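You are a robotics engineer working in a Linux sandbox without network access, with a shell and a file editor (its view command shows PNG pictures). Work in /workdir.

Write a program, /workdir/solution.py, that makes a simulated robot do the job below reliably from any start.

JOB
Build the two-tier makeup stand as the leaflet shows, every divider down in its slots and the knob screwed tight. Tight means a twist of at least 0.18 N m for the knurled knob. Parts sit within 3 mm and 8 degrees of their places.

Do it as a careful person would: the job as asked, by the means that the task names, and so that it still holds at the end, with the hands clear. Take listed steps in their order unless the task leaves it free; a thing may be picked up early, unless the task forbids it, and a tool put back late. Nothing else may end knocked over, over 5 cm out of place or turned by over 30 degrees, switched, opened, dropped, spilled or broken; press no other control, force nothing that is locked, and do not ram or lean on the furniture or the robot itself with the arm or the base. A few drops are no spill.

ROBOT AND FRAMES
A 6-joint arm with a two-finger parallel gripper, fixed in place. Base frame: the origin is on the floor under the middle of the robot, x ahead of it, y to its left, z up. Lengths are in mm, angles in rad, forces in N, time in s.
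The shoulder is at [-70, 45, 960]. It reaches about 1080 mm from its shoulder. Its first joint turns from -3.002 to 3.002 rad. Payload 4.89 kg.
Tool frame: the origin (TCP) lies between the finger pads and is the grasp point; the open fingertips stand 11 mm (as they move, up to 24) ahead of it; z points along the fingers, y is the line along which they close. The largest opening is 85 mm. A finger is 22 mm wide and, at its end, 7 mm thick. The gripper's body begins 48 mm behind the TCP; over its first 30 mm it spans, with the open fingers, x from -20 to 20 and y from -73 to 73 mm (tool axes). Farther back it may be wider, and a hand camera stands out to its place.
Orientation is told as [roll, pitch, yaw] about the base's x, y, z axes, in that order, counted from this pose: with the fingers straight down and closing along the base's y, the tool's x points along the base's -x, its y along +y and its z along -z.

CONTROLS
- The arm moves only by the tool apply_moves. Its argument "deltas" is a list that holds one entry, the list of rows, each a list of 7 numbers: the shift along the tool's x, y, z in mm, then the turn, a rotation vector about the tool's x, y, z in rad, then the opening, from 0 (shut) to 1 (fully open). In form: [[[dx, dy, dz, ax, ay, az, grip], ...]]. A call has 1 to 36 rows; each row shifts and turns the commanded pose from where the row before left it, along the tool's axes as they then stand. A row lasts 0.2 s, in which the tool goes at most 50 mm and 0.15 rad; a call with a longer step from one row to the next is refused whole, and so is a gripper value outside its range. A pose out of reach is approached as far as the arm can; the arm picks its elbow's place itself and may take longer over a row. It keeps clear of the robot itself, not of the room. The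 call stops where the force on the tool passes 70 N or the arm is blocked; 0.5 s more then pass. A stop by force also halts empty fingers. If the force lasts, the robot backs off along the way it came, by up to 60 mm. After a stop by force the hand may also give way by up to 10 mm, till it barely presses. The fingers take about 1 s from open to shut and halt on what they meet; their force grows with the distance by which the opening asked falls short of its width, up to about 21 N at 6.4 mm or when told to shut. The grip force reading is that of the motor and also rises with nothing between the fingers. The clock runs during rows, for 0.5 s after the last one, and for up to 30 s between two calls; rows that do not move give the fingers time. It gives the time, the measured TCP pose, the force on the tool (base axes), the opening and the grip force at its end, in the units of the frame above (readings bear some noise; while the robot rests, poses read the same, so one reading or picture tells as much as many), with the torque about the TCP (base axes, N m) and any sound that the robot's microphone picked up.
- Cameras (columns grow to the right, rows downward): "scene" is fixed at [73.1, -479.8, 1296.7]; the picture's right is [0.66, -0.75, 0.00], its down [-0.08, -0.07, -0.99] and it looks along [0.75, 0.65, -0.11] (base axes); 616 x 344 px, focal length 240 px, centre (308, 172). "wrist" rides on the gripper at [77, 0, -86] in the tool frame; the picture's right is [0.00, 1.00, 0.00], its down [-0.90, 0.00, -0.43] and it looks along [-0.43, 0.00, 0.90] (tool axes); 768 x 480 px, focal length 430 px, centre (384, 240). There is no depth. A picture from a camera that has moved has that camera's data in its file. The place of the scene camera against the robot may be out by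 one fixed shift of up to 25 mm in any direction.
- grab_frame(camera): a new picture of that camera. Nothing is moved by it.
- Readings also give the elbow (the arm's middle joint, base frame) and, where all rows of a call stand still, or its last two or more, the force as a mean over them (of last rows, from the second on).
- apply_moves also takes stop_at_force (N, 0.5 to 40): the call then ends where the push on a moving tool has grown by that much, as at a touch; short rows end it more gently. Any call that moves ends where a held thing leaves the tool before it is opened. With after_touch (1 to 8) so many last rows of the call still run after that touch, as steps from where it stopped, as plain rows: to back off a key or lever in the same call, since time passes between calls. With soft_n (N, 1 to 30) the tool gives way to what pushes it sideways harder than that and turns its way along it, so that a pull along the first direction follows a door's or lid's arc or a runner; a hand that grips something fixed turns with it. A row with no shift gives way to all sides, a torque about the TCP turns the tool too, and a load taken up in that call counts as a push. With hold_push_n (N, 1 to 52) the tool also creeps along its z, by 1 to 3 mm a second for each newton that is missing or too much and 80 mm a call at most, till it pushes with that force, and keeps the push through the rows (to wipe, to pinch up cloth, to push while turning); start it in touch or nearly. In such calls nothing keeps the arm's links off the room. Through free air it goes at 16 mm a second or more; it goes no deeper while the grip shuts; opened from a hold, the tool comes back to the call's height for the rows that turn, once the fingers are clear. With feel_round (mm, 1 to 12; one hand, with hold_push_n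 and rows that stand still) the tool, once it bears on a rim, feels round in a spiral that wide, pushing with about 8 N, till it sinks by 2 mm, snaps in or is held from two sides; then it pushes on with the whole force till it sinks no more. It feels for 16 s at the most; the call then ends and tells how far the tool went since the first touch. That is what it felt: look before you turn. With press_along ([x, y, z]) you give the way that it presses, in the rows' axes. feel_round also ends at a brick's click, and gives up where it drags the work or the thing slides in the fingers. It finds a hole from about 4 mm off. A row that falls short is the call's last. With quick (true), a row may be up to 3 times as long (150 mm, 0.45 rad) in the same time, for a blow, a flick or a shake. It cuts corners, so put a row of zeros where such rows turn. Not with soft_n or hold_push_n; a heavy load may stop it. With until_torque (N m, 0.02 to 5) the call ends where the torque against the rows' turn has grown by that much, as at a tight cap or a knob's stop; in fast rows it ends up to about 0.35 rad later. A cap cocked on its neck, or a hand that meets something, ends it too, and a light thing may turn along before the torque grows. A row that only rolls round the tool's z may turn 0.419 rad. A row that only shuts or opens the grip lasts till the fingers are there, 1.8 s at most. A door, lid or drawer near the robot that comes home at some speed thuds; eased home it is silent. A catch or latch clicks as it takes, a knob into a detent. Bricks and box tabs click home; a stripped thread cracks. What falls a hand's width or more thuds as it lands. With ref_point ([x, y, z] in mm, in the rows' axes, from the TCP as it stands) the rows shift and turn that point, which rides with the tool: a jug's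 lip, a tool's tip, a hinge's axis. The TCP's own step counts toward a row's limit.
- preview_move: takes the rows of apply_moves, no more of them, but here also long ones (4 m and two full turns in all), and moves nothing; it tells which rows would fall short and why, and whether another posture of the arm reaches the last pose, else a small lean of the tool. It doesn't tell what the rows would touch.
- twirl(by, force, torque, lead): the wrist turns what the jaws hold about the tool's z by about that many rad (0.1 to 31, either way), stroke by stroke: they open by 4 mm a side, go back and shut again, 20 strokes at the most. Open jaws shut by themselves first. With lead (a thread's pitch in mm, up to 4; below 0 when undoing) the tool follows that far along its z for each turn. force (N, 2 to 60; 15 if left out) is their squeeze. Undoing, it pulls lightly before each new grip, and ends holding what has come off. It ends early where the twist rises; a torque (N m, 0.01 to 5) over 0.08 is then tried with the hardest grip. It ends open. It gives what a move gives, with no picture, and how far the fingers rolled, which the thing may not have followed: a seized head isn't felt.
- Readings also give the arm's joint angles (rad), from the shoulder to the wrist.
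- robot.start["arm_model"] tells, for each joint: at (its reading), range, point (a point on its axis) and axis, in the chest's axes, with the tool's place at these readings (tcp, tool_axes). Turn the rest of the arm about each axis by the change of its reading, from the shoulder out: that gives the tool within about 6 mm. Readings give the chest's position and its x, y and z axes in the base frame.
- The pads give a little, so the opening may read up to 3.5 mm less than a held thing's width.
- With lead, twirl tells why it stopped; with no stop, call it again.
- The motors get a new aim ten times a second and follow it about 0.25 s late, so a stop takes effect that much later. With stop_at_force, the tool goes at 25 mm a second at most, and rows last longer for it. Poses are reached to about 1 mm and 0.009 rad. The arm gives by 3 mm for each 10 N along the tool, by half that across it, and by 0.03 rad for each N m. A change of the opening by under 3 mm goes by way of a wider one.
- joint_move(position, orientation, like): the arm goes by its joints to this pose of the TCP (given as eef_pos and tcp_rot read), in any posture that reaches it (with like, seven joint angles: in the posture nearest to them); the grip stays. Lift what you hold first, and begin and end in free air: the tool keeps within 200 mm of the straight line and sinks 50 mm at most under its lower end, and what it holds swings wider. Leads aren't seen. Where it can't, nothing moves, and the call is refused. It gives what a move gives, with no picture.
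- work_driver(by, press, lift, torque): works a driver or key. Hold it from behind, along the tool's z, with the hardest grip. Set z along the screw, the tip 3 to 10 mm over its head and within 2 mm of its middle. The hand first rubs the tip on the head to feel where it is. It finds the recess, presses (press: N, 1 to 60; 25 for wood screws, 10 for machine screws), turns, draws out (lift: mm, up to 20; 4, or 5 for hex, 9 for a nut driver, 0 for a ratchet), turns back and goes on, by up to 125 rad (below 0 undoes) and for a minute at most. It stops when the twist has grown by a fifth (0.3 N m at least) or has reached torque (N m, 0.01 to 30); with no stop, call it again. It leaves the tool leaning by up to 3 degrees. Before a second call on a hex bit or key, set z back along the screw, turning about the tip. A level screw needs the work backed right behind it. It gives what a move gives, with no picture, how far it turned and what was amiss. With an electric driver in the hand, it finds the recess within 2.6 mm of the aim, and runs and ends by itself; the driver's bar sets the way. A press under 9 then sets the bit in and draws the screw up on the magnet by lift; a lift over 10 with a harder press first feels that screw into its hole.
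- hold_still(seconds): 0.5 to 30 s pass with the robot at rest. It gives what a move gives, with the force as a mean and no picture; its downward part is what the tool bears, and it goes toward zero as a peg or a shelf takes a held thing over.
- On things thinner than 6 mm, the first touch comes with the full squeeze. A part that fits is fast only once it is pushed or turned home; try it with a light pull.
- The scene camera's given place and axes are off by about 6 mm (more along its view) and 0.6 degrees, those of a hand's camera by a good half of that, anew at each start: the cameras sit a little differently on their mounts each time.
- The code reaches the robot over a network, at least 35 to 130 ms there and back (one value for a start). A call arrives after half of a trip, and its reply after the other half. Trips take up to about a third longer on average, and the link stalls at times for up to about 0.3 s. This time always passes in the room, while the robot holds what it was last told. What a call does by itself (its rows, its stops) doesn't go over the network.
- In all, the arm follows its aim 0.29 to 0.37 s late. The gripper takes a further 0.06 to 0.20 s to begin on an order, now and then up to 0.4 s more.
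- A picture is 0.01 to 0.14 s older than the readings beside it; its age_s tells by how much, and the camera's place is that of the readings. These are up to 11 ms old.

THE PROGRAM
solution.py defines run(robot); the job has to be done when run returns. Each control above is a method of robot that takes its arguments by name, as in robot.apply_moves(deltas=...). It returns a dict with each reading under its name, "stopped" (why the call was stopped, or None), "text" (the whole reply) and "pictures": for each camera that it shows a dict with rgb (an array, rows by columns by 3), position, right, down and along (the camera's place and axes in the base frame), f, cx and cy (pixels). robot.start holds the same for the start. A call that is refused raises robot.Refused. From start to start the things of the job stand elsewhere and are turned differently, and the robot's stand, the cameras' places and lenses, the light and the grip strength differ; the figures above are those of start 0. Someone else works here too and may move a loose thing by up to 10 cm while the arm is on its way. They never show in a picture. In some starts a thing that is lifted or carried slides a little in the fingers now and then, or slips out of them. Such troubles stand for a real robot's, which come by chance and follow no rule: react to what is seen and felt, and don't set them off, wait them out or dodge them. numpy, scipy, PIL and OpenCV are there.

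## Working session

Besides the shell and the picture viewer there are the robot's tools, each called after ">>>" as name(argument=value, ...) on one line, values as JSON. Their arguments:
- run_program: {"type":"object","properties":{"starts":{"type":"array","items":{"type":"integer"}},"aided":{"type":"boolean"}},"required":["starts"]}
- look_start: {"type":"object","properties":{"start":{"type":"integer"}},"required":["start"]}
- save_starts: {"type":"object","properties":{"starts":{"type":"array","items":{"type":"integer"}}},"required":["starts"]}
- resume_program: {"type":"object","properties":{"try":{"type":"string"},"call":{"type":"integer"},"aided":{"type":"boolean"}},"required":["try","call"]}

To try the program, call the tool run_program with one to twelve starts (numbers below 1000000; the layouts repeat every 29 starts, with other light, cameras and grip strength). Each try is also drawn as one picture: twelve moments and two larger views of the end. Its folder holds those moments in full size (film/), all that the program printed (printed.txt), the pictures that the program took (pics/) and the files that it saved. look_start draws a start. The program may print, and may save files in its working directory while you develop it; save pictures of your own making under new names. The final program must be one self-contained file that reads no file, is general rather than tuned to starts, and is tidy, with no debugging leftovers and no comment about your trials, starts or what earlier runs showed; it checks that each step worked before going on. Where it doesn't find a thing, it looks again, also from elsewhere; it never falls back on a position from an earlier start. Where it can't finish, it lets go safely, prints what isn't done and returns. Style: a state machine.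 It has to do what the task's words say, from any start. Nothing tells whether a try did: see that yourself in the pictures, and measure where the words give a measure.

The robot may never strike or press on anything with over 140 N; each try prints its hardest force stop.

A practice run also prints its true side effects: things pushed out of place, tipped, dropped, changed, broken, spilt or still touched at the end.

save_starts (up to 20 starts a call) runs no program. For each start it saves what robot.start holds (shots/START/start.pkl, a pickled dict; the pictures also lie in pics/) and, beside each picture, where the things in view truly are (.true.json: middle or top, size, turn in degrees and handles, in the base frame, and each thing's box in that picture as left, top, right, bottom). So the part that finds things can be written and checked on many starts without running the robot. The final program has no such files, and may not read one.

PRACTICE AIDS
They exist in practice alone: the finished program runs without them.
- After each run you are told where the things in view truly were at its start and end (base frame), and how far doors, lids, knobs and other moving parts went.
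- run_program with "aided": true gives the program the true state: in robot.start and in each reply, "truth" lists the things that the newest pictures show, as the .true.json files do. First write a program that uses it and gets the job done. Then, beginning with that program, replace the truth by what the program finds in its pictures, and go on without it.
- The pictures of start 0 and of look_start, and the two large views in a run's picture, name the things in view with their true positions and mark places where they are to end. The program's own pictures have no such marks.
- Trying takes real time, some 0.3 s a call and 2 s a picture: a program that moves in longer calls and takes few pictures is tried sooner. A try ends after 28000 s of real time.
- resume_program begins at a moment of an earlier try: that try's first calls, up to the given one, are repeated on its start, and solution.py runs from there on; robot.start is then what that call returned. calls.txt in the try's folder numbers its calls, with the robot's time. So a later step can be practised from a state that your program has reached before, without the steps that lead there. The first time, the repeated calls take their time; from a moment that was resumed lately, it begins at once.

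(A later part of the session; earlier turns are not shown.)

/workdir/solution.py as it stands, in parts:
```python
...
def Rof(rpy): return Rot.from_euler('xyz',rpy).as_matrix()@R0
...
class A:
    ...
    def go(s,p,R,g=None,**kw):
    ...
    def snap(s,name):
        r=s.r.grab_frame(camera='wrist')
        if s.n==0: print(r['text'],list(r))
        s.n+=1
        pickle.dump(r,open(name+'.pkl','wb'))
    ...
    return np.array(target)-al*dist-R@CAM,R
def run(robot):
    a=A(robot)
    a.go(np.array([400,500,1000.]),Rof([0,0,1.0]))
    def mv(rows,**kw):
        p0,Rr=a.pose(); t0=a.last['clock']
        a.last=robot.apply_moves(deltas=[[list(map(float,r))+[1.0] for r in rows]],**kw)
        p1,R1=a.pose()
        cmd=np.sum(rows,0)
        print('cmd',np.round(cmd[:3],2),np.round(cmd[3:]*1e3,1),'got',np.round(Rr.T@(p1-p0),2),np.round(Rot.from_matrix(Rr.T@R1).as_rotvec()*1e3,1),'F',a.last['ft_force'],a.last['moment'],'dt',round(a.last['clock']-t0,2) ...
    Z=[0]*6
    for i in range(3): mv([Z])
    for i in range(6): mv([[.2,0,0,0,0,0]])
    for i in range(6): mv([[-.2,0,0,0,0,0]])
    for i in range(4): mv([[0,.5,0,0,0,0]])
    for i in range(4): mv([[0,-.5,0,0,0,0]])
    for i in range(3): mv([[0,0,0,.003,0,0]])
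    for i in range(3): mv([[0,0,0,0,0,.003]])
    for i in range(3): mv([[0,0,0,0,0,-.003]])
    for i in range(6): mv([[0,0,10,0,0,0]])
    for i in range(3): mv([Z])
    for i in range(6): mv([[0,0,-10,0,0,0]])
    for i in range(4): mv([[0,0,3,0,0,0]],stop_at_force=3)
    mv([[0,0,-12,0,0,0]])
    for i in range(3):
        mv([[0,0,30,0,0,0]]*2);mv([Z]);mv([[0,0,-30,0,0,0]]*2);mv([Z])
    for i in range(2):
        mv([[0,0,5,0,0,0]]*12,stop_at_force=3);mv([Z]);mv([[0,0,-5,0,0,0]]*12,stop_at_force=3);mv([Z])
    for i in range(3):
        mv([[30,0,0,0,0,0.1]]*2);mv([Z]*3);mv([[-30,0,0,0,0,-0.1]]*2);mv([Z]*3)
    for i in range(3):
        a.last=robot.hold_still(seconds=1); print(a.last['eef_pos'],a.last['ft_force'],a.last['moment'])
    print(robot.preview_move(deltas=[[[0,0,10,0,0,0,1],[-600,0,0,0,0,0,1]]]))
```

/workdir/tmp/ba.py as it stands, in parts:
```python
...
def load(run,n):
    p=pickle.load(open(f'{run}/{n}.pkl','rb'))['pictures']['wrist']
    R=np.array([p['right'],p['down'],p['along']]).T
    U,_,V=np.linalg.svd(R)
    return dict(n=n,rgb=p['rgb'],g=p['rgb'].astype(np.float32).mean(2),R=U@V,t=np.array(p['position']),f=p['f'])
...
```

```bash
cd /workdir; cat runs/006*/printed.txt | sed 's/  */ /g'
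```

```text
go [ 400. 500. 1000.] [0. 0. 1.] -> [400.6, 500.7, 1000.1] [-0.002, 0.0, 0.998] None [0.75, 0.284, 0.0, 1.613, 1.897, 1.573, -0.246] []
cmd [0 0 0] [0. 0. 0.] got [0.05 0.08 0.1 ] [1. 0. 1.] F [0.7, 0.2, 0.5] [0.01, -0.02, -0.07] dt 0.9 None {}
cmd [0 0 0] [0. 0. 0.] got [0. 0. 0.] [0. 0. 0.] F [-0.2, -0.2, 0.4] [0.02, -0.02, 0.01] dt 0.8 None {}
cmd [0 0 0] [0. 0. 0.] got [0. 0. 0.] [0. 0. 0.] F [0.7, -0.1, -0.4] [0.03, 0.02, 0.0] dt 0.9 None {}
cmd [0.2 0. 0. ] [0. 0. 0.] got [0. 0. 0.] [0. 0. 0.] F [0.1, -0.5, -0.1] [-0.01, -0.02, 0.01] dt 0.9 None {}
cmd [0.2 0. 0. ] [0. 0. 0.] got [0. 0. 0.] [0. 0. 0.] F [-0.4, -1.2, 0.7] [-0.02, -0.01, 0.01] dt 0.9 None {}
cmd [0.2 0. 0. ] [0. 0. 0.] got [ 0.85 0.76 -0. ] [0. 0. 0.] F [0.6, 0.0, -0.4] [0.02, -0.02, 0.0] dt 0.9 None {}
cmd [0.2 0. 0. ] [0. 0. 0.] got [ 0.35 -0.94 -0.1 ] [0. 0. 0.] F [-0.2, -0.4, 0.3] [0.0, -0.01, -0.02] dt 0.9 None {}
cmd [0.2 0. 0. ] [0. 0. 0.] got [0. 0. 0.] [0. 0. 0.] F [0.8, -0.3, -0.3] [-0.02, -0.01, -0.04] dt 0.9 None {}
cmd [0.2 0. 0. ] [0. 0. 0.] got [0. 0. 0.] [0. 0. 0.] F [-0.2, -0.1, 0.4] [0.0, 0.01, 0.01] dt 0.8 None {}
cmd [-0.2 0. 0. ] [0. 0. 0.] got [0. 0. 0.] [0. 0. 0.] F [0.0, 0.2, 0.0] [0.02, 0.01, 0.01] dt 0.9 None {}
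cmd [-0.2 0. 0. ] [0. 0. 0.] got [0. 0. 0.] [0. 0. 0.] F [0.1, -0.3, -0.3] [-0.02, 0.03, 0.03] dt 0.9 None {}
cmd [-0.2 0. 0. ] [0. 0. 0.] got [0. 0. 0.] [0. 0. 0.] F [0.2, -0.2, 0.0] [-0.02, 0.05, -0.01] dt 0.9 None {}
cmd [-0.2 0. 0. ] [0. 0. 0.] got [0. 0. 0.] [0. 0. 0.] F [0.0, -0.2, 0.1] [0.02, -0.02, 0.02] dt 0.9 None {}
cmd [-0.2 0. 0. ] [0. 0. 0.] got [0. 0. 0.] [0. 0. 0.] F [0.6, -0.5, -0.4] [-0.04, -0.02, -0.03] dt 0.9 None {}
cmd [-0.2 0. 0. ] [0. 0. 0.] got [-0.43 0.99 0.2 ] [0. 0. 0.] F [0.0, 0.4, 0.5] [0.03, 0.01, -0.02] dt 0.9 None {}
cmd [0. 0.5 0. ] [0. 0. 0.] got [-0.05 -0.08 0. ] [0. 0. 0.] F [0.0, 0.3, 0.5] [0.01, 0.01, 0.04] dt 0.9 None {}
cmd [0. 0.5 0. ] [0. 0. 0.] got [0. 0. 0.] [0. 0. 0.] F [-0.3, -0.2, 0.0] [-0.02, 0.02, -0.02] dt 0.8 None {}
cmd [0. 0.5 0. ] [0. 0. 0.] got [-0.68 0.79 -0.2 ] [0. 0. 0.] F [0.4, -0.5, -0.3] [0.03, 0.02, -0.03] dt 0.9 None {}
cmd [0. 0.5 0. ] [0. 0. 0.] got [0.82 0.9 0.1 ] [0. 0. 0.] F [-0.9, 0.5, -0.2] [0.03, 0.0, -0.02] dt 0.9 None {}
cmd [ 0. -0.5 0. ] [0. 0. 0.] got [-0.57 -0.7 -0.1 ] [0. 0. 0.] F [0.6, 0.6, 0.7] [-0.02, 0.01, -0.02] dt 0.9 None {}
cmd [ 0. -0.5 0. ] [0. 0. 0.] got [ 0.48 -0.91 0. ] [0. 0. 0.] F [0.1, 0.7, -0.6] [-0.01, 0.01, -0.04] dt 0.9 None {}
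cmd [ 0. -0.5 0. ] [0. 0. 0.] got [0. 0. 0.] [0. 0. 0.] F [-0.5, 0.5, 0.6] [-0.03, 0.05, 0.0] dt 0.9 None {}
cmd [ 0. -0.5 0. ] [0. 0. 0.] got [0. 0. 0.] [0. 0. 0.] F [0.1, -0.3, 0.3] [0.03, 0.0, 0.05] dt 0.9 None {}
cmd [0. 0. 0.] [3. 0. 0.] got [0. 0. 0.] [0. 0. 0.] F [-0.3, 1.0, 0.0] [0.0, 0.03, -0.01] dt 0.8 None {}
cmd [0. 0. 0.] [3. 0. 0.] got [-0.17 -1.56 0. ] [0. 0. 0.] F [-0.9, 0.3, -0.3] [0.01, -0.01, -0.01] dt 0.9 None {}
cmd [0. 0. 0.] [3. 0. 0.] got [ 0.05 0.08 -0. ] [0. 0. 0.] F [0.4, 0.5, -1.1] [-0.02, 0.0, 0.02] dt 0.9 None {}
cmd [0. 0. 0.] [0. 0. 3.] got [0. 0. 0.] [0. 0. 0.] F [-0.2, 0.0, 0.0] [0.02, 0.02, -0.01] dt 0.9 None {}
cmd [0. 0. 0.] [0. 0. 3.] got [0. 0. 0.] [0. 0. 0.] F [-0.4, -0.4, 0.4] [-0.02, -0.02, -0.01] dt 0.9 None {}
cmd [0. 0. 0.] [0. 0. 3.] got [-0.57 0.96 -0.1 ] [8. 5. 7.] F [0.4, 0.0, 0.5] [0.0, 0.04, 0.02] dt 0.9 None {}
cmd [0. 0. 0.] [ 0. 0. -3.] got [-0.08 0.06 0.2 ] [-0. 0. 2.] F [0.1, 0.6, 0.2] [-0.03, 0.01, 0.01] dt 0.9 None {}
cmd [0. 0. 0.] [ 0. 0. -3.] got [0. 0. 0.] [ 0. -0.1 -8. ] F [0.6, -0.7, -0.1] [0.01, 0.0, 0.0] dt 0.8 None {}
cmd [0. 0. 0.] [ 0. 0. -3.] got [0. 0. 0.] [0. 0. 0.] F [0.3, -0.6, -0.2] [0.0, 0.02, -0.02] dt 0.9 None {}
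cmd [ 0 0 10] [0. 0. 0.] got [ 0.36 0.21 10.6 ] [ 0. 2. -0.] F [0.0, -0.6, 0.3] [-0.02, -0.04, -0.04] dt 0.9 None {}
cmd [ 0 0 10] [0. 0. 0.] got [-0.54 -0.07 9.4 ] [-1. -2. -1.] F [0.1, -0.9, 0.0] [0.0, -0.05, -0.01] dt 0.9 None {}
cmd [ 0 0 10] [0. 0. 0.] got [ 0.57 -0.42 10.21] [0. 0. 0.] F [-0.8, -0.5, -0.5] [0.02, -0.01, -0.01] dt 0.9 None {}
cmd [ 0 0 10] [0. 0. 0.] got [-0.52 0.28 9.7 ] [0. 0. 0.] F [0.0, 0.6, -0.3] [-0.01, 0.0, 0.0] dt 0.9 None {}
cmd [ 0 0 10] [0. 0. 0.] got [ 0.6 -0.56 9.91] [-2. -0. -0.] F [-0.3, 0.5, -0.6] [0.0, 0.0, -0.02] dt 0.8 None {}
cmd [ 0 0 10] [0. 0. 0.] got [-0.05 -0.28 10.1 ] [2. 0. 0.] F [0.3, 0.1, 0.1] [0.02, 0.0, -0.01] dt 0.9 None {}
cmd [0 0 0] [0. 0. 0.] got [ 0.05 0.08 -0.1 ] [0. 0. 0.] F [-0.4, 0.0, -0.4] [0.01, 0.0, 0.01] dt 0.9 None {}
cmd [0 0 0] [0. 0. 0.] got [0. 0. 0.] [0. 0. 0.] F [0.4, 0.5, -0.5] [-0.01, 0.03, 0.02] dt 0.9 None {}
cmd [0 0 0] [0. 0. 0.] got [0. 0. 0.] [0. 0. 0.] F [0.4, -0.5, 0.5] [0.02, -0.03, 0.0] dt 0.9 None {}
cmd [ 0 0 -10] [0. 0. 0.] got [ 0.16 0.07 -9.6 ] [0. 0. 0.] F [-0.7, -0.4, 0.6] [0.0, 0.01, 0.0] dt 0.8 None {}
cmd [ 0 0 -10] [0. 0. 0.] got [ -0.09 -0.13 -10.5 ] [0. 0. 0.] F [0.6, 0.8, -0.2] [-0.03, 0.04, -0.01] dt 0.9 None {}
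cmd [ 0 0 -10] [0. 0. 0.] got [ 1.01 0.48 -9.1 ] [0. 0. 0.] F [0.5, -0.1, 0.1] [0.0, 0.0, 0.02] dt 0.9 None {}
cmd [ 0 0 -10] [0. 0. 0.] got [ -0.38 0.89 -10.71] [0. 0. 0.] F [-0.2, -0.7, -0.1] [0.04, 0.02, -0.01] dt 0.9 None {}
cmd [ 0 0 -10] [0. 0. 0.] got [-0.66 -0.83 -9.8 ] [0. 0. 0.] F [-0.5, 0.6, 0.1] [-0.02, -0.02, -0.02] dt 0.9 None {}
cmd [ 0 0 -10] [0. 0. 0.] got [ -0.12 0.01 -10. ] [0. 0. 0.] F [0.0, 0.6, -0.2] [0.01, 0.02, 0.01] dt 0.9 None {}
cmd [0 0 3] [0. 0. 0.] got [0.12 0.06 3.1 ] [0. 0. 0.] F [0.4, 0.1, 0.2] [-0.04, 0.01, 0.0] dt 0.9 None {'stop_at_force': 3}
cmd [0 0 3] [0. 0. 0.] got [-0.07 -0.05 3. ] [0. 0. 0.] F [0.4, 0.9, -0.8] [-0.02, 0.0, 0.02] dt 0.8 None {'stop_at_force': 3}
cmd [0 0 3] [0. 0. 0.] got [-0.07 -0.05 3. ] [0. 0. 0.] F [0.1, -0.9, -0.1] [0.02, -0.01, -0.04] dt 0.9 None {'stop_at_force': 3}
cmd [0 0 3] [0. 0. 0.] got [-0.24 0.05 2.9 ] [0. 0. 0.] F [-0.3, -0.1, 1.0] [0.0, -0.01, 0.01] dt 0.9 None {'stop_at_force': 3}
cmd [ 0 0 -12] [0. 0. 0.] got [ 0.25 -0. -11.6 ] [0. 0. 0.] F [0.0, -0.6, 1.0] [0.02, -0.01, 0.0] dt 0.9 None {}
cmd [ 0 0 60] [0. 0. 0.] got [-0.38 0.3 60.7 ] [-3. -3. 0.] F [-0.7, -0.9, 0.0] [0.0, -0.03, -0.01] dt 1.1 None {}
cmd [0 0 0] [0. 0. 0.] got [ 0.08 -0.05 0. ] [-0. -4. 1.] F [0.8, 1.1, -0.7] [0.01, 0.0, 0.0] dt 0.9 None {}
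cmd [ 0 0 -60] [0. 0. 0.] got [ -0.74 0.46 -60.6 ] [0. 0. 0.] F [0.4, -0.3, -0.5] [0.01, -0.01, -0.01] dt 1.0 None {}
cmd [0 0 0] [0. 0. 0.] got [-0.05 -0.08 0.2 ] [ 0. 2. -0.] F [0.3, 0.6, 0.2] [0.0, 0.0, 0.01] dt 0.9 None {}
cmd [ 0 0 60] [0. 0. 0.] got [ 1.32 -1.04 59.11] [0. 0. 0.] F [0.8, 0.4, -0.8] [-0.01, 0.01, 0.0] dt 1.1 None {}
cmd [0 0 0] [0. 0. 0.] got [ 0. -0. -0.2] [0. 0. 0.] F [0.0, -0.6, -0.4] [0.0, -0.03, -0.01] dt 0.9 None {}
cmd [ 0 0 -60] [0. 0. 0.] got [ -0.51 0.27 -59.8 ] [-0. -2. 0.] F [-0.2, -0.3, -0.2] [-0.03, 0.0, 0.02] dt 1.1 None {}
cmd [0 0 0] [0. 0. 0.] got [ 0.08 -0.05 0.2 ] [ 0. 2. -0.] F [-0.5, -0.6, 0.6] [0.0, -0.01, 0.0] dt 0.9 None {}
cmd [ 0 0 60] [0. 0. 0.] got [ 0.07 -0.58 60.21] [0. 0. 0.] F [-0.2, 0.4, 0.2] [0.0, 0.01, 0.01] dt 1.1 None {}
cmd [0 0 0] [0. 0. 0.] got [ 0.17 -0.11 0.3 ] [0. 0. 0.] F [0.5, -0.6, -0.4] [0.0, 0.0, 0.02] dt 0.9 None {}
cmd [ 0 0 -60] [0. 0. 0.] got [ 1.05 0.09 -60.3 ] [-0. -2. 0.] F [0.0, 0.6, -0.1] [0.0, 0.01, 0.0] dt 1.0 None {}
cmd [0 0 0] [0. 0. 0.] got [-0.14 -0.03 0.2 ] [ 0. 2. -0.] F [1.2, -0.2, 0.4] [0.03, 0.0, 0.0] dt 0.9 None {}
cmd [ 0 0 60] [0. 0. 0.] got [-1.18 1.18 59.79] [0. 0. 0.] F [-0.4, 0.3, 0.3] [-0.01, -0.01, 0.02] dt 3.2 None {'stop_at_force': 3}
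cmd [0 0 0] [0. 0. 0.] got [ 0. -0. -0.2] [0. 0. 0.] F [-0.5, -0.7, 0.5] [0.0, -0.02, -0.01] dt 0.9 None {}
cmd [ 0 0 -60] [0. 0. 0.] got [ 0.36 -0.41 -59.9 ] [-0. -2. 0.] F [0.9, 0.4, 0.4] [-0.04, 0.01, 0.0] dt 3.1 None {'stop_at_force': 3}
cmd [0 0 0] [0. 0. 0.] got [0. 0. 0.1] [ 0. 2. -0.] F [-0.8, 0.3, 0.5] [0.01, -0.02, -0.03] dt 0.9 None {}
cmd [ 0 0 60] [0. 0. 0.] got [-0.11 0.26 60.5 ] [0. 0. 0.] F [0.9, 0.8, 0.9] [-0.01, 0.01, 0.0] dt 3.1 None {'stop_at_force': 3}
cmd [0 0 0] [0. 0. 0.] got [ 0. -0. -0.3] [0. 0. 0.] F [-0.8, 0.7, 0.0] [-0.05, -0.02, 0.03] dt 0.8 None {}
cmd [ 0 0 -60] [0. 0. 0.] got [ 1.9e-01 5.0e-02 -6.0e+01] [-0. -2. 0.] F [0.1, -1.1, -0.2] [-0.01, 0.03, -0.03] dt 3.1 None {'stop_at_force': 3}
cmd [0 0 0] [0. 0. 0.] got [-0.03 0.14 -0.1 ] [ 0. 2. -0.] F [0.2, 0.5, 0.0] [0.03, 0.0, 0.0] dt 0.9 None {}
cmd [60. 0. 0.] [ 0. 0. 200.] got [ 6.003e+01 1.990e+00 -1.000e-02] [ -1.5 -3.8 193. ] F [0.3, 0.8, -0.1] [-0.01, 0.03, -0.03] dt 1.1 None {}
cmd [0 0 0] [0. 0. 0.] got [-0.28 -0. 0.4 ] [ 2. 3. -0.] F [-0.7, 0.5, 0.5] [0.02, -0.01, -0.02] dt 1.3 None {}
cmd [-60. 0. 0.] [ 0. 0. -200.] got [-60.59 3.04 0.1 ] [ 0.2 4.6 -194. ] F [0.1, 0.1, -0.2] [0.01, -0.01, -0.01] dt 1.1 None {}
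cmd [0 0 0] [0. 0. 0.] got [ 0. -0. -0.4] [-0. -2. 2.] F [0.0, 0.1, 0.8] [0.0, -0.01, 0.02] dt 1.3 None {}
cmd [60. 0. 0.] [ 0. 0. 200.] got [60.56 3.49 0.6 ] [ -2. -2.8 191. ] F [-0.1, -0.2, -0.1] [-0.02, 0.02, 0.0] dt 1.2 None {}
cmd [0 0 0] [0. 0. 0.] got [-0.21 -0.07 0.1 ] [0. 2. 8.] F [-0.8, -0.6, 0.6] [0.0, 0.02, 0.0] dt 1.3 None {}
cmd [-60. 0. 0.] [ 0. 0. -200.] got [-59.65 3.82 -1.32] [ 2.5 3.7 -206. ] F [-0.2, -1.1, 0.0] [-0.04, 0.01, -0.03] dt 1.1 None {}
cmd [0 0 0] [0. 0. 0.] got [ 0.41 0.09 -0.1 ] [-0. -4. 2.] F [0.0, 0.5, 0.3] [-0.01, 0.01, 0.01] dt 1.3 None {}
cmd [60. 0. 0.] [ 0. 0. 200.] got [60.74 2.24 0.25] [ -3.8 -3. 199. ] F [0.4, -0.4, 0.2] [0.01, 0.0, -0.03] dt 1.0 None {}
cmd [0 0 0] [0. 0. 0.] got [-0.22 0.21 0.1 ] [ 2. 3. -2.] F [1.4, 0.4, -0.8] [0.01, 0.0, -0.01] dt 1.3 None {}
cmd [-60. 0. 0.] [ 0. 0. -200.] got [-60.3 2.76 -0.31] [ 0.3 2. -195. ] F [0.0, -0.3, -0.1] [-0.01, 0.0, -0.01] dt 1.1 None {}
cmd [0 0 0] [0. 0. 0.] got [-0.11 -0.17 0.3 ] [-0. -2. 2.] F [-0.5, -0.7, 0.2] [0.0, 0.0, -0.03] dt 1.3 None {}
[413.9, 488.5, 1000.1] [-0.7, -1.2, 0.3] [-0.01, -0.01, 0.01]
[413.9, 488.5, 1000.1] [-0.5, 0.3, 1.0] [0.0, 0.03, 0.0]
[413.9, 488.5, 1000.1] [-1.1, 0.5, 0.7] [0.02, -0.03, -0.03]
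{'stopped': None, 'text': 'would fall short: row 2 (row 2: joint 3 at its end (1 is at the shoulder); short by 322.0 mm and 0.0 rad; no clear posture reaches the last pose from here)', 'would fall short': 'row 2 (row 2: joint 3 at its end (1 is at the shoulder); short by 322.0 mm and 0.0 rad; no clear posture reaches the last pose from here)', 'pictures': {}}
```

```bash
cd /workdir; python3 - <<'E'
s=open('solution.py').read()
i=s.index("def run(")
s=s[:i]+'''def run(robot):
    a=A(robot)
    a.go(np.array([400,500,1000.]),Rof([0,0,0.0]))
    log=[]
    def mv(rows,tag,pic=False,**kw):
        a.last=robot.apply_moves(deltas=[[list(map(float,r))+[1.0] for r in rows]],**kw)
        e=dict(tag=tag,rows=rows,r=a.last)
        if pic:
            e['pic']=robot.grab_frame(camera='wrist')['pictures']['wrist']
        log.append(e)
    Z=[0]*6
    mv([Z],'0')
    for i in range(25): mv([[.2,0,0,0,0,0]],'x+')
    for i in range(25): mv([[-.2,0,0,0,0,0]],'x-')
    for i in range(20): mv([[0,0,0,0,0,.002]],'rz+')
    for i in range(20): mv([[0,0,0,0,0,-.002]],'rz-')
    for i in range(12): mv([[0,0,1,0,0,0]],'z+',pic=True)
    for i in range(6): mv([[0,0,-10,0,0,0],[0,0,10,0,0,0]],'dz')
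    for i in range(6): mv([[5,5,-10,.03,.03,.03],[-5,-5,10,-.03,-.03,-.03],Z],'dall')
    for i in range(4): mv([Z,Z],'soft',soft_n=3)
    for i in range(10): mv([[.2,0,0,0,0,0]],'softx',soft_n=3)
    for i in range(10): mv([[.2,0,0,0,0,0]],'stopx',stop_at_force=3)
    pickle.dump((log,robot.start['arm_model']),open('log.pkl','wb'))
'''
open('solution.py','w').write(s)
E
cat > tmp/lg.py <<'E'
import pickle,sys,numpy as np
from scipy.spatial.transform import Rotation as Rot
R0=np.diag([-1.,1,-1])
log,am=pickle.load(open(sys.argv[1]+'/log.pkl','rb'))
p=np.array([400,500,1000.]);R=R0.copy();prev=None
for e in log:
    for r in e['rows']:
        p=p+R@np.array(r[:3],float);R=R@Rot.from_rotvec(r[3:6]).as_matrix()
    m=e['r'];q=np.array(m['joint angles'])[[0,1,3,4,5,6]]
    s='%s %s %s %s'%(np.round(np.array(m['eef_pos'])-[400,500,1000],1),np.round(np.array(m['tcp_rot'])*1e3).astype(int),np.round((q-np.array(log[0]['r']['joint angles'])[[0,1,3,4,5,6]])*1e3).astype(int),'')
    x=''
    if 'pic' in e:
        c=e['pic'];x=str(c['position'])+str(c['along'])+str(c['right'])
    if s!=prev or x: print(e['tag'],np.round(p-[400,500,1000],1),np.round(Rot.from_matrix(R@R0.T).as_euler('xyz')*1e3).astype(int),'|',s,x)
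    prev=s
E
```

```text
(no output)
```

>>> run_program(starts=[2], aided=true)

```text
start 2: the program ran to its end; ended at 131 s after 152 calls; force stops 0; side effects: none; picture: runs/007_start2/film.png
truly, at the start (base frame, mm): stand base middle [309.0, 590.0, 811.0], turned -64.0 degrees; tall hub middle [435.0, 706.0, 771.0], turned 80.0 degrees; short hub middle [427.0, 413.0, 755.0], turned -140.0 degrees; upper tier middle [570.0, 337.0, 749.0], turned 89.0 degrees; tall divider middle [193.0, 918.0, 776.0], turned 53.0 degrees; tall divider middle [221.0, 896.0, 776.0], turned 53.0 degrees; tall divider middle [250.0, 874.0, 776.0], turned 53.0 degrees; tall divider middle [279.0, 853.0, 776.0], turned 53.0 degrees; short divider middle [632.0, 578.0, 766.0], turned 39.0 degrees; short divider middle [655.0, 550.0, 766.0], turned 39.0 degrees; short divider middle [678.0, 522.0, 766.0], turned 39.0 degrees; short divider middle [701.0, 494.0, 766.0], turned 39.0 degrees; top disc middle [78.0, 852.0, 744.0], turned 143.0 degrees; knurled knob middle [58.0, 639.0, 752.0], turned 119.0 degrees; divider holder middle [236.0, 885.0, 749.0], turned -37.0 degrees
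truly, at the end (base frame, mm): stand base middle [309.0, 590.0, 811.0], turned -64.0 degrees; tall hub middle [435.0, 706.0, 771.0], turned 80.0 degrees; short hub middle [427.0, 413.0, 755.0], turned -140.0 degrees; upper tier middle [570.0, 337.0, 749.0], turned 89.0 degrees; tall divider middle [193.0, 918.0, 776.0], turned 53.0 degrees; tall divider middle [221.0, 896.0, 776.0], turned 53.0 degrees; tall divider middle [250.0, 874.0, 776.0], turned 53.0 degrees; tall divider middle [279.0, 853.0, 776.0], turned 53.0 degrees; short divider middle [632.0, 578.0, 766.0], turned 39.0 degrees; short divider middle [655.0, 550.0, 766.0], turned 39.0 degrees; short divider middle [678.0, 522.0, 766.0], turned 39.0 degrees; short divider middle [701.0, 494.0, 766.0], turned 39.0 degrees; top disc middle [78.0, 852.0, 744.0], turned 143.0 degrees; knurled knob middle [58.0, 639.0, 752.0], turned 119.0 degrees; divider holder middle [666.0, 536.0, 749.0], turned -51.0 degrees; leaflet middle [585.0, 862.0, 873.0], turned -46.0 degrees
go [ 400.  500. 1000.] [0. 0. 0.] -> [400.7, 501.0, 1000.6] [0.0, 0.002, 0.0] None [0.75, 0.284, 0.0, 1.611, 1.895, 1.571, 0.75] []
```

```bash
cd /workdir; python3 tmp/lg.py runs/007* | sed 's/  */ /g'
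```

```text
0 [0. 0. 0.] [0 0 0] | [0.3 1.1 0.6] [0 0 0] [0 0 0 0 0 0] 
x+ [-0.2 0. 0. ] [0 0 0] | [0.3 1.1 0.6] [0 0 0] [-2 0 0 0 0 0] 
x+ [-0.4 0. 0. ] [0 0 0] | [-0.4 -0.1 0.5] [0 0 0] [-2 -3 5 2 0 0] 
x+ [-0.6 0. 0. ] [0 0 0] | [-0.4 0. 0.5] [0 0 0] [-2 -3 5 2 0 0] 
x+ [-1. 0. 0.] [0 0 0] | [-0.8 0.9 -0.6] [0 0 0] [ 0 -1 5 4 0 2] 
x+ [-1.2 0. 0. ] [0 0 0] | [-1.8 0.5 0.7] [0 0 0] [ 0 -3 5 2 0 2] 
x+ [-2. 0. 0.] [0 0 0] | [-1.7 0.6 -0.4] [0 0 0] [ 0 -3 7 4 0 2] 
x+ [-2.2 0. 0. ] [0 0 0] | [-1.7 0.5 -0.3] [0 0 0] [ 0 -3 7 4 0 2] 
x+ [-2.4 0. 0. ] [0 0 0] | [-2.5 0.1 -0.3] [0 0 0] [ 2 -5 10 6 0 4] 
x+ [-2.6 0. 0. ] [0 0 0] | [-2.4 0.1 -0.3] [0 0 0] [ 2 -5 9 6 0 4] 
x+ [-3. 0. 0.] [0 0 0] | [-2.5 0.1 -0.3] [0 0 0] [ 2 -5 9 6 0 4] 
x+ [-3.2 0. 0. ] [0 0 0] | [-2.4 0.1 -0.3] [0 0 0] [ 2 -5 9 6 0 4] 
x+ [-3.4 0. 0. ] [0 0 0] | [-3.6 -0.2 0.7] [0 0 0] [ 2 -6 10 4 0 4] 
x+ [-3.6 0. 0. ] [0 0 0] | [-3.5 -0.2 0.6] [0 0 0] [ 2 -6 10 4 0 4] 
x+ [-3.8 0. 0. ] [0 0 0] | [-3.5 -0.2 0.7] [0 0 0] [ 2 -6 10 4 0 4] 
x+ [-4.4 0. 0. ] [0 0 0] | [-5.1 0.5 0.7] [0 0 0] [ 5 -6 10 4 0 7] 
x+ [-4.6 0. 0. ] [0 0 0] | [-5.1 0.4 0.7] [0 0 0] [ 4 -6 10 4 0 6] 
x- [-4.8 0. 0. ] [0 0 0] | [-4.9 0.8 -0.5] [0 0 0] [ 4 -6 12 6 0 6] 
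x- [-4.6 0. 0. ] [0 0 0] | [-4.9 0.8 -0.4] [0 0 0] [ 4 -6 12 6 0 6] 
x- [-4.4 0. 0. ] [0 0 0] | [-5. 0.6 0.7] [0 0 0] [ 4 -6 10 4 0 6] 
x- [-4.2 0. 0. ] [0 0 0] | [-4.1 0.8 0.4] [0 0 0] [ 4 -5 9 2 0 6] 
x- [-4. 0. 0.] [0 0 0] | [-4.1 0.8 0.5] [0 0 0] [ 4 -5 9 2 0 6] 
x- [-3.8 0. 0. ] [0 0 0] | [-3.7 0.1 -0.3] [0 0 0] [ 2 -6 12 6 0 4] 
x- [-3.6 0. 0. ] [0 0 0] | [-3.8 0.2 -0.3] [0 0 0] [ 2 -6 12 6 0 4] 
x- [-3.4 0. 0. ] [0 0 0] | [-3.8 0.1 -0.3] [0 0 0] [ 2 -6 12 6 0 4] 
x- [-3.2 0. 0. ] [0 0 0] | [-3.8 0.2 -0.3] [0 0 0] [ 2 -6 12 6 0 4] 
x- [-3. 0. 0.] [0 0 0] | [-2.6 0.2 -0.3] [0 0 0] [ 2 -5 9 6 0 4] 
x- [-1.8 0. 0. ] [0 0 0] | [-1.7 0.6 -0.5] [0 0 0] [ 0 -3 7 4 0 2] 
x- [-1.6 0. 0. ] [0 0 0] | [-1.5 -0.3 0.6] [0 0 0] [-2 -5 7 2 0 0] 
x- [-1.4 0. 0. ] [0 0 0] | [-1.5 -0.6 -0.5] [0 0 0] [ 0 -3 9 6 0 2] 
x- [-1.2 0. 0. ] [0 0 0] | [-1.4 -0.5 -0.4] [0 0 0] [ 0 -3 9 6 0 2] 
x- [-1. 0. 0.] [0 0 0] | [-1.5 -0.5 -0.4] [0 0 0] [ 0 -3 9 6 0 2] 
x- [-0.8 0. 0. ] [0 0 0] | [-1.4 -0.5 -0.4] [0 0 0] [ 0 -3 9 6 0 2] 
x- [-0.6 0. 0. ] [0 0 0] | [-0.5 0.1 -0.7] [0 0 0] [-2 -1 7 4 0 0] 
x- [-0.4 0. 0. ] [0 0 0] | [-0.6 0.1 -0.6] [0 0 0] [-2 -1 7 4 0 0] 
rz+ [0. 0. 0.] [ 0 0 -6] | [-0.6 0.1 -0.7] [ 0 0 -8] [-2 -1 7 4 0 9] 
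rz+ [0. 0. 0.] [ 0 0 -8] | [-0.6 0.1 -0.6] [ 0 0 -8] [-2 -1 7 4 0 9] 
rz+ [0. 0. 0.] [ 0 0 -14] | [ 0.5 0.3 -0.3] [ 0 0 -8] [-2 0 3 4 0 9] 
rz+ [0. 0. 0.] [ 0 0 -16] | [ 0.5 0.3 -0.3] [ 0 0 -17] [-2 0 3 4 0 18] 
rz+ [0. 0. 0.] [ 0 0 -18] | [ 0.5 0.3 -0.4] [ 0 0 -17] [-2 0 3 4 0 18] 
rz+ [0. 0. 0.] [ 0 0 -24] | [-0.6 -0.2 -0.6] [ 0 0 -26] [-2 -1 7 6 0 27] 
rz+ [0. 0. 0.] [ 0 0 -26] | [-0.5 -0.2 -0.6] [ 0 0 -26] [-2 -1 7 4 0 27] 
rz+ [0. 0. 0.] [ 0 0 -34] | [-0.5 -0.2 -0.6] [ 0 0 -35] [-2 -1 7 4 0 35] 
rz- [0. 0. 0.] [ 0 0 -30] | [-0.5 -0.2 -0.6] [ 0 0 -26] [-2 -1 7 4 0 27] 
rz- [0. 0. 0.] [ 0 0 -20] | [-0.5 -0.2 -0.6] [ 0 0 -17] [-2 -1 7 4 0 18] 
rz- [0. 0. 0.] [ 0 0 -12] | [-0.5 -0.2 -0.6] [ 0 0 -9] [-2 -1 7 4 0 9] 
rz- [0. 0. 0.] [ 0 0 -10] | [0.6 0.5 0.7] [ 0 0 -9] [-2 -1 2 2 0 9] 
rz- [0. 0. 0.] [ 0 0 -8] | [0.5 0.5 0.6] [ 0 0 -9] [-2 -1 2 2 0 9] 
rz- [0. 0. 0.] [ 0 0 -4] | [ 0.5 0.4 -0.6] [ 0 0 -9] [-2 0 3 4 0 9] 
rz- [0. 0. 0.] [ 0 0 -2] | [ 0.4 0.4 -0.5] [0 0 0] [-2 0 3 4 0 0] 
rz- [0. 0. 0.] [0 0 0] | [ 0.5 0.4 -0.5] [0 0 0] [-2 0 3 4 0 0] 
z+ [ 0. 0. -1.] [0 0 0] | [ 0.4 0.6 -1.4] [0 0 0] [-2 0 5 7 0 0] [ 324.1 500.2 1085. ][ 4.301e-01 3.000e-04 -9.027e-01][0.0015 1. 0.001 ]
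z+ [ 0. 0. -2.] [0 0 0] | [-0.3 0. -2.6] [0 0 0] [-2 0 10 9 0 0] [ 322.9 500. 1084.1][ 4.298e-01 2.000e-04 -9.029e-01][1.3e-03 1.0e+00 9.0e-04]
z+ [ 0. 0. -3.] [0 0 0] | [-0.2 0.1 -2.4] [0 0 0] [-2 0 10 9 0 0] [ 323. 500.1 1084.2][ 4.299e-01 3.000e-04 -9.029e-01][0.0012 1. 0.001 ]
z+ [ 0. 0. -4.] [0 0 0] | [-0.4 0.2 -3.7] [0 0 0] [-2 0 12 13 0 0] [ 323. 499.8 1083.1][ 4.297e-01 2.000e-04 -9.030e-01][1.3e-03 1.0e+00 8.0e-04]
z+ [ 0. 0. -5.] [0 0 0] | [ 0.5 0.4 -4.7] [0 0 0] [-2 4 10 14 0 0] [ 324. 500.3 1082.3][ 4.298e-01 1.000e-04 -9.029e-01][1.2e-03 1.0e+00 7.0e-04]
z+ [ 0. 0. -6.] [0 0 0] | [-0.5 0.2 -5.6] [0 0 0] [-2 2 16 18 0 0] [ 323. 500. 1081.2][ 4.299e-01 2.000e-04 -9.029e-01][1.3e-03 1.0e+00 8.0e-04]
z+ [ 0. 0. -7.] [0 0 0] | [-0.4 0.1 -6.6] [0 0 0] [-2 4 16 20 0 0] [ 323.2 499.9 1080.2][ 4.298e-01 3.000e-04 -9.029e-01][1.2e-03 1.0e+00 8.0e-04]
z+ [ 0. 0. -8.] [0 0 0] | [-0.5 -0.1 -7.6] [0 0 0] [-2 4 17 21 0 0] [ 323. 499.9 1079. ][ 0.4297 -0. -0.903 ][1.5e-03 1.0e+00 7.0e-04]
z+ [ 0. 0. -9.] [0 0 0] | [-0.6 0. -8.6] [0 0 0] [-2 4 19 25 0 0] [ 323. 500.2 1078. ][ 4.298e-01 -2.000e-04 -9.029e-01][1.3e-03 1.0e+00 5.0e-04]
z+ [ 0. 0. -10.] [0 0 0] | [-0.5 0. -9.6] [0 0 0] [-2 6 21 27 0 0] [ 323.1 500.1 1077.2][ 4.299e-01 4.000e-04 -9.029e-01][0.0013 1. 0.001 ]
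z+ [ 0. 0. -11.] [0 0 0] | [ -0.5 0.2 -10.6] [0 0 0] [-2 6 23 30 0 0] [ 323.1 500.1 1076.2][ 4.298e-01 3.000e-04 -9.029e-01][1.1e-03 1.0e+00 8.0e-04]
z+ [ 0. 0. -12.] [0 0 0] | [ -0.5 -0.1 -11.7] [0 0 0] [-2 7 24 32 0 0] [ 323.1 499.9 1075. ][ 4.300e-01 1.000e-04 -9.028e-01][1.2e-03 1.0e+00 6.0e-04]
dz [ 0. 0. -12.] [0 0 0] | [ -0.6 -0.2 -11.4] [0 0 0] [-2 7 24 32 0 0] 
dz [ 0. 0. -12.] [0 0 0] | [ -0.7 -0.3 -12. ] [0 0 0] [-2 7 26 34 0 0] 
dz [ 0. 0. -12.] [0 0 0] | [ 0.1 0.1 -11.6] [0 0 0] [-2 7 24 32 0 0] 
dz [ 0. 0. -12.] [0 0 0] | [ 0. 0. -12.] [0 0 0] [-2 7 24 34 0 0] 
dz [ 0. 0. -12.] [0 0 0] | [ -0.2 -0.2 -11.1] [0 0 0] [-2 6 24 30 0 0] 
dz [ 0. 0. -12.] [0 0 0] | [ -0.2 -0.3 -11.4] [0 0 0] [-2 6 24 32 0 0] 
dall [ -0.5 -0.4 -12. ] [0 0 0] | [ -1. -0.4 -11.8] [ 0 -3 2] [-2 4 30 37 2 0] 
dall [ -0.9 -0.9 -12. ] [0 0 0] | [ -0.9 -0.8 -12. ] [-2 -3 2] [ 0 6 30 37 3 -1] 
dall [ -1.4 -1.3 -12. ] [0 0 0] | [ -1.2 -1.3 -12.4] [-2 -1 2] [-2 6 30 34 2 0] 
dall [ -1.8 -1.8 -11.9] [0 0 0] | [ -1.4 -2. -12.4] [-2 0 -4] [-2 2 31 34 2 4] 
dall [ -2.3 -2.2 -11.9] [0 0 0] | [ -2.9 -2.4 -12.2] [-2 0 -2] [-2 0 35 35 2 2] 
dall [ -2.7 -2.7 -11.9] [0 0 0] | [ -3. -2.3 -12.4] [ 0 0 -2] [-2 0 37 37 2 2] 
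soft [ -2.7 -2.7 -11.9] [0 0 0] | [ -3.1 -2.3 -12.3] [-2 -2 -2] [-2 0 37 37 2 2] 
soft [ -2.7 -2.7 -11.9] [0 0 0] | [ -3.1 -2.3 -12.3] [-2 0 -2] [-2 0 37 37 2 2] 
softx [ -3.5 -2.7 -11.9] [0 0 0] | [ -4. -2.6 -12.4] [-2 -2 -2] [ 0 -1 38 37 2 2] 
softx [ -3.7 -2.7 -11.9] [0 0 0] | [ -4. -2.6 -12.4] [-2 0 -2] [ 0 -1 38 37 2 2] 
softx [ -3.9 -2.7 -11.9] [0 0 0] | [ -3.9 -2.6 -12.4] [-2 -2 -2] [ 0 -1 38 37 2 2] 
softx [ -4.1 -2.7 -11.9] [0 0 0] | [ -4. -2.6 -12.4] [-2 0 -2] [ 0 -1 38 37 2 2] 
softx [ -4.5 -2.7 -11.9] [0 0 0] | [ -5. -3. -12.4] [ 0 -2 -2] [ 0 -3 42 37 2 4] 
softx [ -4.7 -2.7 -11.9] [0 0 0] | [ -4.9 -3. -12.5] [-2 0 -2] [ 0 -3 40 37 2 4] 
stopx [ -4.9 -2.7 -11.9] [0 0 0] | [ -4.9 -3. -12.4] [-2 0 -2] [ 0 -3 40 37 2 4] 
stopx [ -5.5 -2.7 -11.9] [0 0 0] | [ -6.3 -2.1 -12.4] [-2 0 -2] [ 4 -3 42 37 2 6] 
stopx [ -5.7 -2.7 -11.9] [0 0 0] | [ -6.3 -2.1 -12.3] [-2 0 -2] [ 4 -3 42 37 2 6] 
stopx [ -6.5 -2.7 -11.9] [0 0 0] | [ -6.3 -2.1 -12.4] [-2 0 -2] [ 4 -3 42 37 2 6] 
stopx [ -6.7 -2.7 -11.9] [0 0 0] | [ -6.3 -2.1 -12.3] [-2 -2 -2] [ 4 -3 42 37 2 6] 
```

```bash
cd /workdir; python3 - <<'E'
s=open('solution.py').read()
i=s.index("def run(")
s=s[:i]+'''def run(robot):
    a=A(robot)
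    a.go(np.array([400,500,1000.]),Rof([0,0,0.0]))
    log=[]
    def mv(rows,tag,pic=False,**kw):
        a.last=robot.apply_moves(deltas=[[list(map(float,r))+[1.0] for r in rows]],**kw)
        e=dict(tag=tag,rows=rows,r=a.last)
        if pic:
            e['pic']=robot.grab_frame(camera='wrist')['pictures']['wrist']
        log.append(e)
    Z=[0]*6
    mv([Z],'0')
    for i in range(10): mv([[2,2,-2,0,0,0],[-2,-2,2,0,0,0],Z],'d2')
    for i in range(10): mv([[0,6,0,0,0,0],[0,-6,0,0,0,0],Z],'dy6')
    for i in range(6): mv([[0,3,0,0,0,0]]+[[0,-.5,0,0,0,0]]*6+[Z],'ramp+')
    for i in range(6): mv([[0,-3,0,0,0,0]]+[[0,.5,0,0,0,0]]*6+[Z],'ramp-')
    for i in range(4):
        mv([[0,0,1,0,0,0]]*8,'down1',stop_at_force=3)
        mv([[0,0,-2,0,0,0]]*4,'up2',stop_at_force=3)
    for i in range(4):
        mv([[0,0,4,0,0,0]]*2,'down4',stop_at_force=3)
        mv([[0,0,-4,0,0,0]]*2,'up4',stop_at_force=3)
    for i in range(8): mv([[0,0,0,0,0,.04],[0,0,0,0,0,-.04],Z],'drz')
    pickle.dump((log,robot.start['arm_model']),open('log.pkl','wb'))
    c=robot.start['pictures']['scene']['position']
    a.go(np.array([500,200,1050.]),Rof([0,0,1.6]))
    p=np.array([500,200,1100.]);d=c-p
    a.go(p,Rof([0,-1.2,np.arctan2(d[1],d[0])]));a.snap('cam')
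'''
open('solution.py','w').write(s)
E
```

```text
(no output)
```

>>> run_program(starts=[2,17,10], aided=true)

```text
start 2: the program ran to its end; ended at 96 s after 61 calls; force stops 0; side effects: none; picture: runs/008_start2/film.png
truly, at the start (base frame, mm): stand base middle [309.0, 590.0, 811.0], turned -64.0 degrees; tall hub middle [435.0, 706.0, 771.0], turned 80.0 degrees; short hub middle [427.0, 413.0, 755.0], turned -140.0 degrees; upper tier middle [570.0, 337.0, 749.0], turned 89.0 degrees; tall divider middle [193.0, 918.0, 776.0], turned 53.0 degrees; tall divider middle [221.0, 896.0, 776.0], turned 53.0 degrees; tall divider middle [250.0, 874.0, 776.0], turned 53.0 degrees; tall divider middle [279.0, 853.0, 776.0], turned 53.0 degrees; short divider middle [632.0, 578.0, 766.0], turned 39.0 degrees; short divider middle [655.0, 550.0, 766.0], turned 39.0 degrees; short divider middle [678.0, 522.0, 766.0], turned 39.0 degrees; short divider middle [701.0, 494.0, 766.0], turned 39.0 degrees; top disc middle [78.0, 852.0, 744.0], turned 143.0 degrees; knurled knob middle [58.0, 639.0, 752.0], turned 119.0 degrees; divider holder middle [236.0, 885.0, 749.0], turned -37.0 degrees
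truly, at the end (base frame, mm): stand base middle [309.0, 590.0, 811.0], turned -64.0 degrees; tall hub middle [435.0, 706.0, 771.0], turned 80.0 degrees; short hub middle [427.0, 413.0, 755.0], turned -140.0 degrees; upper tier middle [570.0, 337.0, 749.0], turned 89.0 degrees; tall divider middle [193.0, 918.0, 776.0], turned 53.0 degrees; tall divider middle [221.0, 896.0, 776.0], turned 53.0 degrees; tall divider middle [250.0, 874.0, 776.0], turned 53.0 degrees; tall divider middle [279.0, 853.0, 776.0], turned 53.0 degrees; short divider middle [632.0, 578.0, 766.0], turned 39.0 degrees; short divider middle [655.0, 550.0, 766.0], turned 39.0 degrees; short divider middle [678.0, 522.0, 766.0], turned 39.0 degrees; short divider middle [701.0, 494.0, 766.0], turned 39.0 degrees; top disc middle [78.0, 852.0, 744.0], turned 143.0 degrees; knurled knob middle [58.0, 639.0, 752.0], turned 119.0 degrees
go [ 400.  500. 1000.] [0. 0. 0.] -> [400.7, 501.0, 1000.6] [0.0, 0.002, 0.0] None [0.75, 0.284, 0.0, 1.611, 1.895, 1.571, 0.75] []
go [ 500.  200. 1050.] [0.  0.  1.6] -> [501.0, 200.1, 1051.1] [0.0, 0.0, 1.605] None [0.145, -0.037, 0.0, 1.843, 1.806, 1.571, -1.461] []
go [ 500.  200. 1100.] [ 0.    -1.2    2.129] -> [500.7, 201.0, 1100.3] [-0.011, -1.197, 2.136] None [-0.225, 0.271, 0.0, 1.541, 0.75, 0.846, -2.791] []
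taken ['stopped', 'text', 'taken', 'truth', 'pictures']

start 17: the program ran to its end; ended at 95 s after 61 calls; force stops 0; side effects: none; picture: runs/008_start17/film.png
truly, at the start (base frame, mm): stand base middle [554.0, 612.0, 811.0], turned -94.0 degrees; tall hub middle [237.0, 598.0, 771.0], turned -63.0 degrees; short hub middle [587.0, 295.0, 755.0], turned 128.0 degrees; upper tier middle [682.0, 201.0, 749.0], turned 46.0 degrees; tall divider middle [226.0, 815.0, 776.0], turned 46.0 degrees; tall divider middle [252.0, 790.0, 776.0], turned 46.0 degrees; tall divider middle [278.0, 765.0, 776.0], turned 46.0 degrees; tall divider middle [304.0, 740.0, 776.0], turned 46.0 degrees; short divider middle [691.0, 467.0, 766.0], turned 49.0 degrees; short divider middle [718.0, 443.0, 766.0], turned 49.0 degrees; short divider middle [745.0, 420.0, 766.0], turned 49.0 degrees; short divider middle [773.0, 397.0, 766.0], turned 49.0 degrees; top disc middle [385.0, 502.0, 744.0], turned 62.0 degrees; knurled knob middle [88.0, 802.0, 752.0], turned 164.0 degrees; divider holder middle [732.0, 432.0, 749.0], turned -41.0 degrees
truly, at the end (base frame, mm): stand base middle [554.0, 612.0, 811.0], turned -94.0 degrees; tall hub middle [237.0, 598.0, 771.0], turned -63.0 degrees; short hub middle [587.0, 295.0, 755.0], turned 128.0 degrees; upper tier middle [682.0, 201.0, 749.0], turned 46.0 degrees; tall divider middle [226.0, 815.0, 776.0], turned 46.0 degrees; tall divider middle [252.0, 790.0, 776.0], turned 46.0 degrees; tall divider middle [278.0, 765.0, 776.0], turned 46.0 degrees; tall divider middle [304.0, 740.0, 776.0], turned 46.0 degrees; short divider middle [691.0, 467.0, 766.0], turned 49.0 degrees; short divider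 middle [718.0, 443.0, 766.0], turned 49.0 degrees; short divider middle [745.0, 420.0, 766.0], turned 49.0 degrees; short divider middle [773.0, 397.0, 766.0], turned 49.0 degrees; top disc middle [385.0, 502.0, 744.0], turned 62.0 degrees; knurled knob middle [88.0, 802.0, 752.0], turned 164.0 degrees
go [ 400.  500. 1000.] [0. 0. 0.] -> [395.5, 498.2, 997.8] [0.0, 0.002, 0.002] None [0.752, 0.276, 0.0, 1.63, 1.906, 1.571, 0.752] []
go [ 500.  200. 1050.] [0.  0.  1.6] -> [498.8, 198.3, 1049.5] [0.0, -0.005, 1.593] None [0.14, -0.044, 0.0, 1.855, 1.812, 1.566, -1.454] []
go [ 500.  200. 1100.] [ 0.   -1.2   2.12] -> [500.6, 199.5, 1099.9] [-0.011, -1.195, 2.128] None [-0.23, 0.265, 0.0, 1.548, 0.756, 0.845, -2.789] []
taken ['stopped', 'text', 'taken', 'truth', 'pictures']

start 10: the program ran to its end; ended at 98 s after 61 calls; force stops 0; side effects: none; picture: runs/008_start10/film.png
truly, at the start (base frame, mm): stand base middle [488.0, 446.0, 811.0], turned -29.0 degrees; tall hub middle [294.0, 594.0, 771.0], turned 94.0 degrees; short hub middle [720.0, 404.0, 755.0], turned 7.0 degrees; upper tier middle [603.0, 215.0, 749.0], turned 8.0 degrees; tall divider middle [334.0, 738.0, 776.0], turned 40.0 degrees; tall divider middle [357.0, 710.0, 776.0], turned 40.0 degrees; tall divider middle [380.0, 682.0, 776.0], turned 40.0 degrees; tall divider middle [403.0, 655.0, 776.0], turned 40.0 degrees; short divider middle [761.0, 339.0, 766.0], turned 54.0 degrees; short divider middle [790.0, 318.0, 766.0], turned 54.0 degrees; short divider middle [819.0, 297.0, 766.0], turned 54.0 degrees; short divider middle [849.0, 276.0, 766.0], turned 54.0 degrees; top disc middle [235.0, 644.0, 744.0], turned 120.0 degrees; knurled knob middle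 [385.0, 573.0, 752.0], turned -66.0 degrees; divider holder middle [369.0, 696.0, 749.0], turned -50.0 degrees
truly, at the end (base frame, mm): stand base middle [488.0, 446.0, 811.0], turned -29.0 degrees; tall hub middle [294.0, 594.0, 771.0], turned 94.0 degrees; short hub middle [720.0, 404.0, 755.0], turned 7.0 degrees; upper tier middle [603.0, 215.0, 749.0], turned 8.0 degrees; tall divider middle [334.0, 738.0, 776.0], turned 40.0 degrees; tall divider middle [357.0, 710.0, 776.0], turned 40.0 degrees; tall divider middle [380.0, 682.0, 776.0], turned 40.0 degrees; tall divider middle [403.0, 655.0, 776.0], turned 40.0 degrees; short divider middle [761.0, 339.0, 766.0], turned 54.0 degrees; short divider middle [790.0, 318.0, 766.0], turned 54.0 degrees; short divider middle [819.0, 297.0, 766.0], turned 54.0 degrees; short divider middle [849.0, 276.0, 766.0], turned 54.0 degrees; top disc middle [235.0, 644.0, 744.0], turned 120.0 degrees; knurled knob middle [385.0, 573.0, 752.0], turned -66.0 degrees
go [ 400.  500. 1000.] [0. 0. 0.] -> [399.5, 501.7, 1000.3] [0.0, 0.0, 0.0] None [0.752, 0.284, 0.0, 1.611, 1.895, 1.571, 0.752] []
go [ 500.  200. 1050.] [0.  0.  1.6] -> [498.9, 200.7, 1051.0] [-0.004, 0.0, 1.597] None [0.147, -0.044, 0.0, 1.852, 1.812, 1.571, -1.45] []
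go [ 500.  200. 1100.] [-0.    -1.2    2.362] -> [501.1, 199.8, 1100.8] [0.004, -1.202, 2.358] None [-0.157, 0.386, 0.0, 1.379, 0.639, 0.995, -2.887] []
taken ['stopped', 'text', 'taken', 'truth', 'pictures']
```

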